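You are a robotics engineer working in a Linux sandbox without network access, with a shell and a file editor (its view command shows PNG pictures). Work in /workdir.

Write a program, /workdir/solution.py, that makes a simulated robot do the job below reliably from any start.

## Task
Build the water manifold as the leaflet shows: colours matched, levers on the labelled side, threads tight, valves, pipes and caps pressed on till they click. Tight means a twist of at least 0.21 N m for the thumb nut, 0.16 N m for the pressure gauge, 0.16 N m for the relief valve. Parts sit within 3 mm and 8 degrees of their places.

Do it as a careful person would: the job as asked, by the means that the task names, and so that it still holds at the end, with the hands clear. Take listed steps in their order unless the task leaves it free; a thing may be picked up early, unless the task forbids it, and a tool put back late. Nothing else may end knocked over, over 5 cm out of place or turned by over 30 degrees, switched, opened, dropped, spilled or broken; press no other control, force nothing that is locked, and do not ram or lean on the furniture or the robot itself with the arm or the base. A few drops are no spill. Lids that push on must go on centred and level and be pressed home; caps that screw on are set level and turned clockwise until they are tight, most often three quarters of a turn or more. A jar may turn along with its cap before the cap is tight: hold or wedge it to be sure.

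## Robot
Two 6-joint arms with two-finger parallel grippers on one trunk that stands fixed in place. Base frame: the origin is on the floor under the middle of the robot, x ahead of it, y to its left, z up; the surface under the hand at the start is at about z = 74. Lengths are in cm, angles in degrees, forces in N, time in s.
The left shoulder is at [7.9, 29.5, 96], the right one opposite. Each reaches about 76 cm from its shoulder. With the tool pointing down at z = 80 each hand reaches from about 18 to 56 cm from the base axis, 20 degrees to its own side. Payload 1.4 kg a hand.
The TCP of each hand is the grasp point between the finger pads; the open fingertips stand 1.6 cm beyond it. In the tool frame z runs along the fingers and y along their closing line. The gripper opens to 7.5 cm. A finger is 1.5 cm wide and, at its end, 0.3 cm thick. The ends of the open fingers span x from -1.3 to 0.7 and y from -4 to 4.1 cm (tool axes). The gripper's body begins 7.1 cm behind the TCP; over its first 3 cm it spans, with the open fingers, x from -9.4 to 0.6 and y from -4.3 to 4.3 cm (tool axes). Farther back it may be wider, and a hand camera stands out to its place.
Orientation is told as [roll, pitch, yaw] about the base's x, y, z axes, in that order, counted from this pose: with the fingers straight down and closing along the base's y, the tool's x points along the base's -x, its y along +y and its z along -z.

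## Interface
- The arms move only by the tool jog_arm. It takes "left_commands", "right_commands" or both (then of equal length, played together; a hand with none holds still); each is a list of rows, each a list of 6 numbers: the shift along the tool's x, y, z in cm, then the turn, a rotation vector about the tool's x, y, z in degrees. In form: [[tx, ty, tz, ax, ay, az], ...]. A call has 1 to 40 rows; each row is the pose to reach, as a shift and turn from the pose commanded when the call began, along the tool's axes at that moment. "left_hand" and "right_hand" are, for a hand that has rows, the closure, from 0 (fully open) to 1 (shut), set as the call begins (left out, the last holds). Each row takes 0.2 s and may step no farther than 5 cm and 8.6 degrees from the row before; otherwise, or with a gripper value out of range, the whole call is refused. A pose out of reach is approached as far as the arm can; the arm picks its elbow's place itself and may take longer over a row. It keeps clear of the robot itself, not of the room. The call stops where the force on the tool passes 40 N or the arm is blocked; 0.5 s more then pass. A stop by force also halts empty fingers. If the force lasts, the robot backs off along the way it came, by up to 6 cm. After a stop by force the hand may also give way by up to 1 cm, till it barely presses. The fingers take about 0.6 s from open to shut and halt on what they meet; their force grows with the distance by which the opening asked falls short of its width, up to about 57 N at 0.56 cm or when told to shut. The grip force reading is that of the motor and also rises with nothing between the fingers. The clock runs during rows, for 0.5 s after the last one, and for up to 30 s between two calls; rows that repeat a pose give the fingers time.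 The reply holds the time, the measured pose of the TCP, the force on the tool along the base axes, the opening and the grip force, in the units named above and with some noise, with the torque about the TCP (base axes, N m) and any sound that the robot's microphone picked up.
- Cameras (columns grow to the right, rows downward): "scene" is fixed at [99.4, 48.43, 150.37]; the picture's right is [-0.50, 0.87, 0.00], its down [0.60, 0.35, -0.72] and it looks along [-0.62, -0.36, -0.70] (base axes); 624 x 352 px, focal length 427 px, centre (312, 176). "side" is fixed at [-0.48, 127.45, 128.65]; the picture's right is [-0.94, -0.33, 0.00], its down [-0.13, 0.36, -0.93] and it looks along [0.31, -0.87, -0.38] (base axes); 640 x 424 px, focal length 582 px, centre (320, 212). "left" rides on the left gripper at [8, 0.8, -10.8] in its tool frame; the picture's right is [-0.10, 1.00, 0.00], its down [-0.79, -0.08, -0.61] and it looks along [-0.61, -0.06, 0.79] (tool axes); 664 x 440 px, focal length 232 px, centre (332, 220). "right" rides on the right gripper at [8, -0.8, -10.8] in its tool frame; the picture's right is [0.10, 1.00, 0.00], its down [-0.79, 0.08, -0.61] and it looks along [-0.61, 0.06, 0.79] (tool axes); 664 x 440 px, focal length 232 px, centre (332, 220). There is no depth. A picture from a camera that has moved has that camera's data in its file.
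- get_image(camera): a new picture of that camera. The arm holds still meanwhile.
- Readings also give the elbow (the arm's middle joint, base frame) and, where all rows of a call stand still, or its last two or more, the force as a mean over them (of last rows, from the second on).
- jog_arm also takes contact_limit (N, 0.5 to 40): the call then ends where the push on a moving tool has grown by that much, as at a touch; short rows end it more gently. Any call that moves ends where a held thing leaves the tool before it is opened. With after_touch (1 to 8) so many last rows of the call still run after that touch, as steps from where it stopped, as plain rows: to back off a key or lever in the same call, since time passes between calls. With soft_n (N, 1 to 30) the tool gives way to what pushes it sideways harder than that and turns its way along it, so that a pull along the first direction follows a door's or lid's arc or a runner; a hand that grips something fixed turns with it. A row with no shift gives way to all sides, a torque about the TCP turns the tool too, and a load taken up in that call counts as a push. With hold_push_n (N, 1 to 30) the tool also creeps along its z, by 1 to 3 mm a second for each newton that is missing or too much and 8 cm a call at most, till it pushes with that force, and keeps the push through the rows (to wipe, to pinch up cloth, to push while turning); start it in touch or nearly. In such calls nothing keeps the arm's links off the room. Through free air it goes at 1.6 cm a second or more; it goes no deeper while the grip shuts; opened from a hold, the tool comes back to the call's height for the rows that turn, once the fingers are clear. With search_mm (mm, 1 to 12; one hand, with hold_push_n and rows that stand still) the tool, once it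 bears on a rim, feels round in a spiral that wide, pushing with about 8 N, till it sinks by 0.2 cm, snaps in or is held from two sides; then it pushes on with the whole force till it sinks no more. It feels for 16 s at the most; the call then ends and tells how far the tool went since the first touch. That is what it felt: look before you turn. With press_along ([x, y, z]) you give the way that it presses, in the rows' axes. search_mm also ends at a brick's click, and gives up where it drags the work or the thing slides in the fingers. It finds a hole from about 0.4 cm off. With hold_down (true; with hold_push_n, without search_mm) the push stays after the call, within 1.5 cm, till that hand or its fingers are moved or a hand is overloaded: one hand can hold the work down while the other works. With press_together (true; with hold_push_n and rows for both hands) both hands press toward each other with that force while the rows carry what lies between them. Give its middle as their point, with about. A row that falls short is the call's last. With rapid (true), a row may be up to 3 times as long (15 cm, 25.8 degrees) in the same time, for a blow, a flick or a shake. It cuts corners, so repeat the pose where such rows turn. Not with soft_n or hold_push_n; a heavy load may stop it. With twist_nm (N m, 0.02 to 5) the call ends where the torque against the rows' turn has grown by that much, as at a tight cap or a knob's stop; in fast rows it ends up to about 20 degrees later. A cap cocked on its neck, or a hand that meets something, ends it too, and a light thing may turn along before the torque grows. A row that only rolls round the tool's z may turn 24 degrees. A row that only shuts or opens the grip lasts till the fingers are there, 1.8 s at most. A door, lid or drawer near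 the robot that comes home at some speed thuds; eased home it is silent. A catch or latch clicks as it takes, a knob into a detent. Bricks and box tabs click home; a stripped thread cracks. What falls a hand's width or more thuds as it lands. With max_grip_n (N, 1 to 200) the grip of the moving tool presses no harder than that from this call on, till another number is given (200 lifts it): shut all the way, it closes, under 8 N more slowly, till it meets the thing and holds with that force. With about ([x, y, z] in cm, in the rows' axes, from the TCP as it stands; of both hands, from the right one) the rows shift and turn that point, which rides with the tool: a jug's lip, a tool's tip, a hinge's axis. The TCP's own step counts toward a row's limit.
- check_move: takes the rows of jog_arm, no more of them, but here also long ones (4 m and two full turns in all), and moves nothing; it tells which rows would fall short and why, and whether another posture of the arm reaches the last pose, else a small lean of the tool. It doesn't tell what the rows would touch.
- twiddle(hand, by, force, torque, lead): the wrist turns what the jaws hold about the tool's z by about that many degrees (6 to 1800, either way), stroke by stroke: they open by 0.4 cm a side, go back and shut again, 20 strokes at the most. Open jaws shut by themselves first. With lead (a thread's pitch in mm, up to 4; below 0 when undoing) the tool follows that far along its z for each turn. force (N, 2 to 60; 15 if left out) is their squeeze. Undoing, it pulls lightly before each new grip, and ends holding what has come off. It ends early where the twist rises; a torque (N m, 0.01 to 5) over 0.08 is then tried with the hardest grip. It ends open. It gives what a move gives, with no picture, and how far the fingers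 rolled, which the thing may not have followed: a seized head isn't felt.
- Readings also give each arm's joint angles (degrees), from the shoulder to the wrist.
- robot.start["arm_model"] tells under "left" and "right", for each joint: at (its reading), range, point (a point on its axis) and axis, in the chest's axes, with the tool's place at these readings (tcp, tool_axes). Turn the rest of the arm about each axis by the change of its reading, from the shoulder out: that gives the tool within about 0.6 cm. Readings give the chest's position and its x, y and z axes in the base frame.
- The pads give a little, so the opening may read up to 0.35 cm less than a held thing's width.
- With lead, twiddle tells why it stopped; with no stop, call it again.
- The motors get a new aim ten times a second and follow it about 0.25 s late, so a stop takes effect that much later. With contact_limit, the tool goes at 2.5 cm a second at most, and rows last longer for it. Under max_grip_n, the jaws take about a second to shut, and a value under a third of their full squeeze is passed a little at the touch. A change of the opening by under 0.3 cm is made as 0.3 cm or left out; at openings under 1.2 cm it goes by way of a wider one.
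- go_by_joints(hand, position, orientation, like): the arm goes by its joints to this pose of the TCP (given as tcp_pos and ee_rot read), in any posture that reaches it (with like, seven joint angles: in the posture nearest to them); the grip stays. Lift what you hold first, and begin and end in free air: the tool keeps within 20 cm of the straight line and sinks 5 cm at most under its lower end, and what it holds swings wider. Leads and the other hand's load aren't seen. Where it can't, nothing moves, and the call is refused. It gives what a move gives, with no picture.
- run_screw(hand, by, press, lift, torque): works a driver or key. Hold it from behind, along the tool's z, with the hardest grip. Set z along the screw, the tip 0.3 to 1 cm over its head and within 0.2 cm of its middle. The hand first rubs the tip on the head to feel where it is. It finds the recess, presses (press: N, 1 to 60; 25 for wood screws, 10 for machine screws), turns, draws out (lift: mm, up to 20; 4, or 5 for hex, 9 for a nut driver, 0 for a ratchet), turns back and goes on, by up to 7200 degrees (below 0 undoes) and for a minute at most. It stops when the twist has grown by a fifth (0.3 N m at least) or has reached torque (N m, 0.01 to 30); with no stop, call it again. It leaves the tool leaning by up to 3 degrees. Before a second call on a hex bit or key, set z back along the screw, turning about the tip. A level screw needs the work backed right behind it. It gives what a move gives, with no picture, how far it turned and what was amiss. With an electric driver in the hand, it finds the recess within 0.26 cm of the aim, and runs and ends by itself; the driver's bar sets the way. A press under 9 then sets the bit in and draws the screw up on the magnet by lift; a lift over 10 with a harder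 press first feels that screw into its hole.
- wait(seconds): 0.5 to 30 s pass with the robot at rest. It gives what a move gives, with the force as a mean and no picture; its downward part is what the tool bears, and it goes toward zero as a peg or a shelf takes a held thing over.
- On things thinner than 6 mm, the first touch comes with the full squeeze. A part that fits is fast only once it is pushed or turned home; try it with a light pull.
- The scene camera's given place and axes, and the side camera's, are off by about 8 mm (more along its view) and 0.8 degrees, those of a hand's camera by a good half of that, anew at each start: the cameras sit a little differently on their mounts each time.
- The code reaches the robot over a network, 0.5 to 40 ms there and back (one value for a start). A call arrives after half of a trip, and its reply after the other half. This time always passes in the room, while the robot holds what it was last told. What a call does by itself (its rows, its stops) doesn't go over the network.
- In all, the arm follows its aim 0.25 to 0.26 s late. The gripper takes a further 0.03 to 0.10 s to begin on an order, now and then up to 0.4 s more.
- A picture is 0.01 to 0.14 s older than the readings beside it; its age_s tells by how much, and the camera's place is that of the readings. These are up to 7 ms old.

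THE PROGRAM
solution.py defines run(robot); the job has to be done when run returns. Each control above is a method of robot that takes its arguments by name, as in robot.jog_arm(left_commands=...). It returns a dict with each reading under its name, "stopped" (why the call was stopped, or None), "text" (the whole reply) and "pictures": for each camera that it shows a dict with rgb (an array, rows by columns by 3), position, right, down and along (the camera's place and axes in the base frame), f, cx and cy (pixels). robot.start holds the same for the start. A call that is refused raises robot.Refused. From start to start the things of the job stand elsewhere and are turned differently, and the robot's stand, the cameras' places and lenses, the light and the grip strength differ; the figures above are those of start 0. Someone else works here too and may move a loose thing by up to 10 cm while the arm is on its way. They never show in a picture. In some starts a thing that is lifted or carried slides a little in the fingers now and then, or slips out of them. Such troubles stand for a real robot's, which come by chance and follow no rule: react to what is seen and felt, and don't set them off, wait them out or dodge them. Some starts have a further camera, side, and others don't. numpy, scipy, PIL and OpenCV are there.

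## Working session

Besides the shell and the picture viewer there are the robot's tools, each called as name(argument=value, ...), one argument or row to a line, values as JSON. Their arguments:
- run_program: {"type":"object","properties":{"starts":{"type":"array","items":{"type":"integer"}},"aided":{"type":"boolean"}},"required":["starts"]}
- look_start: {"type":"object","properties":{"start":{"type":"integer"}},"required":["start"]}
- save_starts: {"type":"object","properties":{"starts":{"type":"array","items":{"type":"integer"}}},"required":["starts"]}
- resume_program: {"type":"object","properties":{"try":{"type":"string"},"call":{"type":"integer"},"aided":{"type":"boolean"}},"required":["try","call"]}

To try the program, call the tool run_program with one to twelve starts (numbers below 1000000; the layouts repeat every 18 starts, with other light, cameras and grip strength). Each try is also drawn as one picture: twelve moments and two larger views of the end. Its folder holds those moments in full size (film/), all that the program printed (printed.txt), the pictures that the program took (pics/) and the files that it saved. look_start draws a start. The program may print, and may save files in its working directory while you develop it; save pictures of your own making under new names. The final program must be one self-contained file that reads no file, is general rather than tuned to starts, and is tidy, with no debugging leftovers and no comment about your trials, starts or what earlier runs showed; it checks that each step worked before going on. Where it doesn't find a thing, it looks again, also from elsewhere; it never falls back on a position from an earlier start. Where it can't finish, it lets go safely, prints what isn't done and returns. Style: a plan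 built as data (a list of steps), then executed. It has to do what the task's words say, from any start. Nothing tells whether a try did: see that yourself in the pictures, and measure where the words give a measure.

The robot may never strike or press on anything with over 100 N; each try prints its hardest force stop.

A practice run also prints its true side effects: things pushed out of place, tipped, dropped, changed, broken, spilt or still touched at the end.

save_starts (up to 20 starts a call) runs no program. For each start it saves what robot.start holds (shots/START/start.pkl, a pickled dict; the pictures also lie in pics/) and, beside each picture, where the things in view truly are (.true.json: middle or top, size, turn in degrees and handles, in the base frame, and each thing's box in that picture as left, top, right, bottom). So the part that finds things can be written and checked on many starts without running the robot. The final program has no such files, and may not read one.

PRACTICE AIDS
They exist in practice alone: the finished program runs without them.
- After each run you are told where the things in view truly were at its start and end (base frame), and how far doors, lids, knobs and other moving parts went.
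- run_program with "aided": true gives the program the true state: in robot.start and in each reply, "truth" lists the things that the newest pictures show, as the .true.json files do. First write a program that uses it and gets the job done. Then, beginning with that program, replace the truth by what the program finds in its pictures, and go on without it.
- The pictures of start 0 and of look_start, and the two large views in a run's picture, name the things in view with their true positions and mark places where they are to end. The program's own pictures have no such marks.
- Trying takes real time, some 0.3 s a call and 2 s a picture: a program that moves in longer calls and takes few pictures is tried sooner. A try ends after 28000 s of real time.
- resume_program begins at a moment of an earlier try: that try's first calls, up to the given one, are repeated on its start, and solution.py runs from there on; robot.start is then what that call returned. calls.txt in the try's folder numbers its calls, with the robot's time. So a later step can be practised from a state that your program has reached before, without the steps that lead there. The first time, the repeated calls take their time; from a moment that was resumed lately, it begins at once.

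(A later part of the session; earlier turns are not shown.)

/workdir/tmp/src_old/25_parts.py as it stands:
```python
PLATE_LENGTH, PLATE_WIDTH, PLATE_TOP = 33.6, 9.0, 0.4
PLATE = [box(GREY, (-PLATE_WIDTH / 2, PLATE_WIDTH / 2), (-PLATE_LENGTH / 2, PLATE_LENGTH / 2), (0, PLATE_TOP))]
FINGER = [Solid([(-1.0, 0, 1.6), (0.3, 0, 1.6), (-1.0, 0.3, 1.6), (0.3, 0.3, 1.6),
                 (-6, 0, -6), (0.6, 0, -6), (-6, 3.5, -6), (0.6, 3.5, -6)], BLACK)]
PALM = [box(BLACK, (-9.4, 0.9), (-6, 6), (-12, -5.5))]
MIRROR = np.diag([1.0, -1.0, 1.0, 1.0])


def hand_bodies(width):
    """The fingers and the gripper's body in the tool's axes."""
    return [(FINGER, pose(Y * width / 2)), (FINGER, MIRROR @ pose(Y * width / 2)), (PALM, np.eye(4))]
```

```bash
cd /workdir && ls -la . src tmp | head -150 && wc -l src/*.py
```

```text
.:
total 164
drwxr-xr-x  9 agent agent  4096 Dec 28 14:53 .
drwxr-xr-x 22 root  root   4096 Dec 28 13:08 ..
drwxr-xr-x  2 agent agent  4096 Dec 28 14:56 __pycache__
-rw-r--r--  1 agent agent  4016 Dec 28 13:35 ba.py
-rw-r--r--  1 agent agent  4022 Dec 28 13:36 ba2.py
-rwxr-xr-x  1 agent agent    77 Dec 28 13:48 build.sh
-rw-r--r--  1 agent agent  4870 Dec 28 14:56 colours.py
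-rw-r--r--  1 agent agent   914 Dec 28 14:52 data.py
-rw-r--r--  1 agent agent  2645 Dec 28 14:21 dev.py
-rw-r--r--  1 agent agent  1622 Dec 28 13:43 em.py
-rw-r--r--  1 agent agent  2077 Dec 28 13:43 em2.py
-rw-r--r--  1 agent agent  3795 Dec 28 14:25 geo.py
-rw-r--r--  1 agent agent   558 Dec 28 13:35 kin.py
drwxr-xr-x  2 agent agent  4096 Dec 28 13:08 pics
-rwxr-xr-x  1 agent agent   103 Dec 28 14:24 py
-rw-r--r--  1 agent agent   931 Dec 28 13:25 rec.py
drwxr-xr-x 22 agent agent  4096 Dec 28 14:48 runs
drwxr-xr-x 20 agent agent  4096 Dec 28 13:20 shots
-rw-r--r--  1 agent agent 64016 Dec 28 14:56 sol.py
-rw-r--r--  1 agent agent  1928 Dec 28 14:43 solution.py
drwxr-xr-x  2 agent agent  4096 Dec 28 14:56 src
drwxr-xr-x  3 agent agent  4096 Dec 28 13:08 start0
drwxr-xr-x  3 agent agent  4096 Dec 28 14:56 tmp

src:
total 80
drwxr-xr-x 2 agent agent  4096 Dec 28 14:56 .
drwxr-xr-x 9 agent agent  4096 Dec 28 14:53 ..
-rw-r--r-- 1 agent agent  3577 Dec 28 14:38 10_geometry.py
-rw-r--r-- 1 agent agent  3151 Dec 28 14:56 20_solids.py
-rw-r--r-- 1 agent agent  7824 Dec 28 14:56 25_parts.py
-rw-r--r-- 1 agent agent  2417 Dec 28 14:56 27_colours.py
-rw-r--r-- 1 agent agent 10552 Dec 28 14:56 30_vision.py
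-rw-r--r-- 1 agent agent  7589 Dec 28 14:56 35_detect.py
-rw-r--r-- 1 agent agent  6922 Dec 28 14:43 40_arm.py
-rw-r--r-- 1 agent agent  3248 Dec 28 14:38 45_scene.py
-rw-r--r-- 1 agent agent 10924 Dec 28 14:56 50_motion.py
-rw-r--r-- 1 agent agent  7812 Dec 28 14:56 60_world.py

tmp:
total 53196
drwxr-xr-x 3 agent agent     4096 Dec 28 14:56 .
drwxr-xr-x 9 agent agent     4096 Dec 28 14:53 ..
-rw-r--r-- 1 agent agent    86675 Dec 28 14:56 a.png
-rw-r--r-- 1 agent agent   691662 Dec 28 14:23 b.png
-rw-r--r-- 1 agent agent      593 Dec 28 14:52 c1.py
-rw-r--r-- 1 agent agent     3164 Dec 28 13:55 capture.py
-rw-r--r-- 1 agent agent     1928 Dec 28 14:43 capture2.py
-rw-r--r-- 1 agent agent     1221 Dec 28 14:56 d1.py
-rw-r--r-- 1 agent agent     4314 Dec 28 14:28 f1.py
-rw-r--r-- 1 agent agent      580 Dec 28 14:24 g1.py
-rw-r--r-- 1 agent agent     1420 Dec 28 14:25 g2.py
-rw-r--r-- 1 agent agent      850 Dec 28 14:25 g3.py
-rw-r--r-- 1 agent agent     1739 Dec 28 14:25 g4.py
-rw-r--r-- 1 agent agent      587 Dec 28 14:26 g5.py
-rw-r--r-- 1 agent agent      885 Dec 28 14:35 g6.py
-rw-r--r-- 1 agent agent  1923151 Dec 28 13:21 left.png
-rw-r--r-- 1 agent agent  4309019 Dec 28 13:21 m0.png
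-rw-r--r-- 1 agent agent  4201471 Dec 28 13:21 m1.png
-rw-r--r-- 1 agent agent  4363606 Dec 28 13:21 m2.png
-rw-r--r-- 1 agent agent 33627168 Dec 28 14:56 pix.npy
-rw-r--r-- 1 agent agent  1853487 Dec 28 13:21 right.png
-rw-r--r-- 1 agent agent  1627176 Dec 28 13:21 scene.png
-rw-r--r-- 1 agent agent  1640571 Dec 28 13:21 side.png
-rw-r--r-- 1 agent agent    29786 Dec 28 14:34 sol_old.py
drwxr-xr-x 2 agent agent     4096 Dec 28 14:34 src_old
-rw-r--r-- 1 agent agent      793 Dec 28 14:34 t1.py
-rw-r--r-- 1 agent agent      386 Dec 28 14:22 v1.py
-rw-r--r-- 1 agent agent      114 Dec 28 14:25 v2.py
-rw-r--r-- 1 agent agent      803 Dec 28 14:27 v3.py
-rw-r--r-- 1 agent agent      678 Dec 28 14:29 v4.py
-rw-r--r-- 1 agent agent      881 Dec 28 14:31 v5.py
-rw-r--r-- 1 agent agent      792 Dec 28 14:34 v6.py
-rw-r--r-- 1 agent agent      848 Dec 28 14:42 v7.py
  123 src/10_geometry.py
   69 src/20_solids.py
  142 src/25_parts.py
   33 src/27_colours.py
  207 src/30_vision.py
  146 src/35_detect.py
  126 src/40_arm.py
   79 src/45_scene.py
  211 src/50_motion.py
  142 src/60_world.py
 1278 total
```

```bash
cd /workdir && cat src/00* src/10_geometry.py src/20_solids.py src/25_parts.py
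```

```text
"""Builds the water manifold with both arms.

Lengths are in cm, angles in radians unless a name says otherwise, poses are 4 x 4 matrices.
Each arm is calibrated against the mounting plate with its own hand camera; parts are found
and measured by fitting simple solid models to the pictures. The job itself is the list PLAN.
"""
import copy
import math
from dataclasses import dataclass

import cv2
import numpy as np
from scipy import ndimage
from scipy.spatial import ConvexHull
from scipy.spatial.transform import Rotation

X, Y, Z = np.eye(3)
DEG = math.pi / 180
TABLE = 74.0
TOOL_DOWN = np.diag([-1.0, 1.0, -1.0])
CROSS = np.cross(np.eye(3)[:, None], np.eye(3)).swapaxes(1, 2)


class Trouble(Exception):
    """A step did not work out."""


# ---------------------------------------------------------------- geometry

def unit(v):
    return v / (np.linalg.norm(v, axis=-1, keepdims=True) + 1e-12)


def size(v):
    return float(np.linalg.norm(v))


def dot(a, b):
    return (a * b).sum(-1)


def turn(rotvec):
    """The rotation matrices of one rotation vector or of an array of them."""
    rotvec = np.asarray(rotvec, float)
    angle = np.linalg.norm(rotvec, axis=-1)[..., None, None]
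    skew = np.tensordot(unit(rotvec), CROSS, 1)
    return np.eye(3) + np.sin(angle) * skew + (1 - np.cos(angle)) * skew @ skew


def about(axis, angles):
    return turn(np.asarray(angles, float)[..., None] * axis)


def rotvec_of(rotation):
    return Rotation.from_matrix(rotation).as_rotvec()


def wrap(angle):
    return (angle + math.pi) % (2 * math.pi) - math.pi


def angle_about(axis, a, b):
    return np.arctan2(dot(axis, np.cross(a, b)), dot(a, b) - dot(a, axis) * dot(b, axis))


def angle_between(a, b):
    return np.arctan2(np.linalg.norm(np.cross(a, b), axis=-1), dot(a, b))


def pose(position=(0, 0, 0), rotation=np.eye(3)):
    result = np.zeros(np.broadcast_shapes(np.shape(position)[:-1], rotation.shape[:-2]) + (4, 4))
    result[..., :3, :3], result[..., :3, 3], result[..., 3, 3] = rotation, position, 1
    return result


def turned(rotation, vector):
    return (rotation[..., :3, :3] @ np.asarray(vector, float)[..., None])[..., 0]


def inverse(frame):
    back = frame[..., :3, :3].swapaxes(-1, -2)
    return pose(-turned(back, frame[..., :3, 3]), back)


def apply(frame, points):
    """Many points through one frame, or one point through many frames."""
    if frame.ndim == 2:
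        return np.asarray(points, float) @ frame[:3, :3].T + frame[:3, 3]
    return turned(frame, points) + frame[..., :3, 3]


def swing(rotation, pivot):
    """The rigid motion that turns about a point."""
    return pose(pivot - turned(rotation, pivot), rotation)


def shifted(frame, shift):
    return pose(shift) @ frame


def nudged(frame, twist):
    """The frame turned about its own origin by twist[:3] and shifted by twist[3:], in outer axes."""
    return pose(frame[:3, 3] + twist[..., 3:], turn(twist[..., :3]) @ frame[:3, :3])


def twist_between(start, end):
    return np.r_[rotvec_of(end[:3, :3] @ start[:3, :3].T), end[:3, 3] - start[:3, 3]]


def heading(frame):
    return math.atan2(frame[1, 0], frame[0, 0])


def tool_pose(position, yaw=0.0, pitch=0.0, roll=0.0):
    """A pose of the tool; with all angles zero the fingers point down and close along y."""
    return pose(position, about(Z, yaw) @ about(Y, pitch) @ about(X, roll) @ TOOL_DOWN)


def combinations(*ranges):
    """Every combination of the ranges' values, as one flat array for each range."""
    return [values.ravel() for values in np.meshgrid(*ranges, indexing="ij")]


# ---------------------------------------------------------------- solid models

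COLOURS = 12
WOOD, BRASS, BLACK, RED, GREEN, BLUE, WHITE, GREY, STEEL, COPPER, YELLOW, SHINY = range(COLOURS)


class Solid:
    """A convex piece of a thing, in the thing's own axes."""

    def __init__(self, corners, colour):
        hull = ConvexHull(corners)
        self.corners, self.faces = hull.points[hull.vertices], hull.points[hull.simplices]
        self.planes = np.unique(hull.equations.round(6), axis=0)
        self.centre = self.corners.mean(0)
        self.reach = np.linalg.norm(self.corners - self.centre, axis=1).max()
        self.colour = colour

    def entry(self, origin, rays):
        """How far along each ray it enters the solid; infinite where it misses."""
        slope = rays @ self.planes[:, :3].T
        with np.errstate(divide="ignore", invalid="ignore"):
            meets = -(self.planes[:, :3] @ origin + self.planes[:, 3]) / slope
        near = np.where(slope < 0, meets, -np.inf).max(1)
        far = np.where(slope > 0, meets, np.inf).min(1)
        return np.where((near < far) & (near > 0), near, np.inf)

    def distance(self, points):
        """A lower bound of the distance to the solid, below zero inside."""
        return (points @ self.planes[:, :3].T + self.planes[:, 3]).max(1)

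    def skin(self, spacing):
        """Points that cover the surface, the corners first."""
        points = [self.corners]
        for face in self.faces:
            count = int(2 * np.ptp(face, axis=0).max() / spacing) + 1
            a, b = combinations(range(count + 1), range(count + 1))
            points.append(np.c_[a, b, count - a - b][a + b <= count] @ face / count)
        points = np.vstack(points)
        return points[np.unique(np.floor(points / spacing), axis=0, return_index=True)[1]]


def lathe(colour, *rings, sides=24, phase=0.0, at=None):
    """A solid of revolution about z from (diameter, height) rings; few sides give a prism."""
    angles = phase + np.arange(sides) * 2 * math.pi / sides
    grow = 2 / (1 + math.cos(math.pi / sides)) if sides > 8 else 1.0
    corners = np.vstack([np.c_[np.cos(angles) * grow * d / 2, np.sin(angles) * grow * d / 2, np.full(sides, z)]
                         for d, z in rings])
    return Solid(corners if at is None else apply(at, corners), colour)


def box(colour, xs, ys, zs):
    return Solid([(x, y, z) for x in xs for y in ys for z in zs], colour)


def cast(bodies, origin, rays):
    """Distance and colour of what each ray meets first among (solids, pose) pairs."""
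    depth, colour = np.full(len(rays), np.inf), np.full(len(rays), WOOD)
    for solids, frame in bodies:
        start, local = apply(inverse(frame), origin), rays @ frame[:3, :3]
        for solid in solids:
            towards = solid.centre - start
            near = np.flatnonzero(towards @ towards - (local @ towards) ** 2 < solid.reach ** 2)
            if len(near):
                meets = solid.entry(start, local[near])
                first = meets < depth[near]
                depth[near[first]], colour[near[first]] = meets[first], solid.colour
    return depth, colour


# ---------------------------------------------------------------- the things of the job and the hand

@dataclass
class Grip:
    """A place at which the fingers may take a part."""
    height: float
    width: float
    depth: float
    turns: tuple = tuple(range(0, 360, 15))
    offset: float = 0.0
    cost: float = 0.0


@dataclass(eq=False)
class Kind:
    """A sort of part. Its z axis points up once it is fitted, and its origin is the middle of its foot."""
    name: str
    solids: list
    grips: list = ()
    rests: list = ()
    keyed: bool = False

    def __post_init__(self):
        corners = np.vstack([solid.corners for solid in self.solids])
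        self.height = corners[:, 2].max()
        self.middle = Z * self.height / 2
        self.reach = np.linalg.norm(corners - self.middle, axis=1).max()
        self.skin = np.vstack([solid.skin(max(0.6, self.reach / 20)) for solid in self.solids])
        rotations = [about(Y, tilt * DEG) @ about(Z, spin * DEG) for tilt, spin in [(0, 0), *self.rests]]
        self.rests = [pose(-turned(rotation, self.middle) * [1, 1, 0] - Z * (corners @ rotation[2]).min(), rotation)
                      for rotation in rotations]
        self.faces = {}

    def face(self, direction):
        """Points that stand for the part as seen along a direction, with their colours, and points just around it."""
        key = tuple(np.round(direction * 6).astype(int))
        if key not in self.faces:
            along = unit(np.array(key, float))
            axes = np.linalg.svd(along[None])[2][1:]
            cell = math.sqrt(ConvexHull(self.skin @ axes.T).volume / 70)
            ticks = cell * np.arange(-int(self.reach / cell) - 2, int(self.reach / cell) + 3)
            points = self.middle + np.c_[tuple(combinations(ticks, ticks))] @ axes
            eye = self.middle - 300 * along
            depth, colour = cast([(self.solids, np.eye(4))], eye, unit(points - eye))
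            hit = np.isfinite(depth)
            apart, (rows, columns) = ndimage.distance_transform_edt(~hit.reshape(len(ticks), -1), return_indices=True)
            ring, nearest = (apart.ravel() > 1) & (apart.ravel() <= 2), (rows * len(ticks) + columns).ravel()
            points = eye + unit(points - eye) * depth[nearest, None]
            inner, ring = hit & (colour != SHINY), np.flatnonzero(ring & (colour[nearest] != SHINY))[::2]
            self.faces[key] = (np.vstack([points[inner], points[ring]]), np.r_[colour[inner], colour[nearest[ring]]],
                               inner.sum(), inner.sum() * cell ** 2)
        return self.faces[key]


PLATE_LENGTH, PLATE_WIDTH, PLATE_TOP, STUD_TOP, STUD_SPAN = 33.6, 9.0, 0.8, 5.5, 15.21
TAB, BAR_TOP, PORT_TOP, STUB_TOP, STUB_SPAN = 0.42, 2.8, 4.3, 4.0, 11.28
PORTS = np.array([1.5, 0.5, -0.5, -1.5]) * 4.505
LABELLED = {"blue": BLUE, "red": RED, "white": WHITE, "green": GREEN}

PLATE = [box(GREY, (-PLATE_WIDTH / 2, PLATE_WIDTH / 2), (-PLATE_LENGTH / 2, PLATE_LENGTH / 2), (0.4, PLATE_TOP))]
STUDS = [lathe(SHINY, (0.78, PLATE_TOP), (0.78, STUD_TOP), sides=12, at=pose(Y * y)) for y in (STUD_SPAN, -STUD_SPAN)]
INLET = pose((0, 11.3, 1.3), about(Y, -90 * DEG))

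BAR = Kind("manifold bar", [
    box(SHINY, (-1.24, 1.24), (-12.85, 12.85), (0, BAR_TOP - 0.05)),
    box(STEEL, (-1.25, 1.25), (-12.86, 12.86), (BAR_TOP - 0.05, BAR_TOP)),
    box(SHINY, (-1.24, 1.24), (-16.59, 16.59), (0, TAB - 0.03)),
    *[box(STEEL, (-1.25, 1.25), (12.86 * k, 16.6 * k), (TAB - 0.03, TAB)) for k in (1, -1)],
    lathe(BRASS, (2.15, 1.25), (2.15, 2.1), sides=6, phase=30 * DEG, at=INLET),
    lathe(BRASS, (1.72, 2.1), (1.72, 3.68), (1.52, 3.78), at=INLET),
    *[lathe(BRASS, (1.08, BAR_TOP), (1.08, STUB_TOP - 0.08), (0.92, STUB_TOP), at=pose(Y * y))
      for y in (STUB_SPAN, -STUB_SPAN)],
    *[lathe(COPPER, (1.47, BAR_TOP), (1.47, PORT_TOP - 0.08), (1.31, PORT_TOP), at=pose(Y * y)) for y in PORTS]],
    [Grip(3.7, 5.97, 0.9, (0, 180))], keyed=True)
SPACER = Kind("spacer sleeve", [lathe(BLACK, (2.17, 0), (2.17, 2.2))], [Grip(1.3, 2.2, 0.8)], [(90, 0)])
NUT = Kind("thumb nut", [lathe(BRASS, (2.76, 0.58), (2.76, 1.6), sides=12), lathe(BRASS, (1.6, 0), (1.6, 0.58))],
           [Grip(1.1, 2.7, 1.0)], [(180, 0)])
GAUGE = Kind("pressure gauge", [
    lathe(BLACK, (4.25, 2.4), (4.55, 2.55), (4.55, 4.1), (4.35, 4.4), sides=32),
    lathe(WHITE, (4.07, 4.3), (4.07, 4.42), sides=32),
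    lathe(BRASS, (2.08, 0), (2.08, 2.4), sides=6)], [Grip(3.4, 4.55, 0.6)], [(180, 0), (60, 0)])
RELIEF = Kind("relief valve", [
    lathe(BRASS, (2.08, 0), (2.08, 1.5), sides=6),
    lathe(BRASS, (2.19, 1.5), (2.19, 3.8)),
    lathe(YELLOW, (2.75, 3.8), (2.75, 5.28), (2.16, 5.58))], [Grip(4.5, 2.75, 0.7)], [(83.6, 0)])
CAP = Kind("test cap", [lathe(BLACK, (2.66, 0), (2.66, 1.84), (2.0, 2.2))], [Grip(1.1, 2.66, 0.9)],
           [(90, 0), (180, 0)])
VALVES = {name: Kind(f"{name} lever valve", [
    lathe(BRASS, (2.34, 0), (2.34, 5.0)),
    box(colour, (-2.25, -1.65), (-0.57, 0.57), (1.39, 4.5))],
    [Grip(3.7, 2.34, 0.5, (0, 180)), Grip(3.2, 3.42, 0.5, (90, 270), -0.54)], [(90, 74), (90, -74)], keyed=True)
    for name, colour in LABELLED.items()}
PIPES = {name: Kind(f"{name} pipe", [
    lathe(colour, (1.55, 0), (1.55, 5.0)),
    lathe(BRASS, (2.26, 5.0), (2.26, 5.55), sides=6),
    lathe(BRASS, (1.8, 5.55), (1.8, 6.8), (1.6, 6.9))], [Grip(5.3, 2.0, 0.7), Grip(3.5, 1.55, 0.7)], [(88, 30)])
    for name, colour in LABELLED.items()}
STOCK = {BAR: 1, SPACER: 2, NUT: 2, GAUGE: 1, RELIEF: 1, CAP: 4,
         **{kind: 1 for kind in [*VALVES.values(), *PIPES.values()]}}

TRAY_LENGTH, TRAY_WIDTH, TRAY_FLOOR, TRAY_RIM = 28.0, 25.0, 0.4, 1.25
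TRAY = [box(WOOD, (-14, 14), (-12.5, 12.5), (0, TRAY_FLOOR)),
        *[box(WOOD, (13.6 * k, 14 * k), (-12.5, 12.5), (0, TRAY_RIM)) for k in (1, -1)],
        *[box(WOOD, (-14, 14), (12.1 * k, 12.5 * k), (0, TRAY_RIM)) for k in (1, -1)]]
PEG_ROWS = {1: [(8.0, 2.83, 1.25), (8.0, 8.5, 1.25), (-0.9, 6.0, 0.7), (-8.5, 6.0, 0.7)],
            -1: [(8.5, 2.8, 1.0), (8.5, 8.4, 1.0), (-8.0, 5.1, 1.0)]}
PEGS = {side: [lathe(WOOD, (width, 0), (width, TRAY_RIM), sides=10, at=pose((x, y * k, 0)))
               for x, y, width in rows for k in (1, -1)] for side, rows in PEG_ROWS.items()}
TRUNK = [box(BLACK, (-8, 16.3), (-42.5, 42.5), (78, 85.9)), box(BLACK, (-8, 1), (-4, 4), (85, 150)),
         *[lathe(BLACK, (11, 85), (11, 102), sides=10, at=pose((6, y, 0))) for y in (30, -30)]]

OPEN, FINGERTIP = 7.5, 1.62
FINGER_CUTS = [(FINGERTIP, -0.56, 0.25, 0.25), (-1.12, -2.98, 0.75, 0.4), (-3.8, -6.0, 1.85, 0.8),
               (-5.2, -9.4, 2.5, 1.2), (-6.4, -9.4, 3.0, 1.5)]
FINGER = [Solid([corner for z, back, front_y, back_y in cuts
                 for corner in [(0.55, 0, z), (0.55, front_y, z), (back, 0, z), (back, back_y, z)]], BLACK)
          for cuts in zip(FINGER_CUTS, FINGER_CUTS[1:])]
PALM = [box(BLACK, (-9.4, 0.7), (-4.8, 4.8), (-9.0, -6.4))]
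MIRROR = np.diag([1.0, -1.0, 1.0, 1.0])


def hand_bodies(width):
    """The fingers and the gripper's body in the tool's axes."""
    return [(FINGER, pose(Y * width / 2)), (FINGER, MIRROR @ pose(Y * width / 2)), (PALM, np.eye(4))]


def balls(points, radius):
    return np.c_[points, np.full(len(points), radius)]


FINGER_BALLS = np.vstack([balls(solid.skin(spacing), radius) for solid, spacing, radius
                          in zip(FINGER, (0.5, 0.8, 1.2, 1.2), (0.0, 0.15, 0.3, 0.3))])
BODY_BALLS = np.vstack([balls(PALM[0].skin(1.6), 0.5), balls([(-4.4, 0, z) for z in (-11, -14, -17)], 3.8),
                        balls([(x, 0, -11.7) for x in (0, 2, 4, 6)], 1.5), balls([(8.7, 0, -11.6)], 2.7)])


def hand_balls(width):
    """Balls that cover the hand, as rows of place and radius in the tool's axes."""
    finger = FINGER_BALLS + [0, width / 2, 0, 0]
    return np.vstack([finger, finger * [1, -1, 1, 1], BODY_BALLS])

cat: 'src/00*': No such file or directory
```

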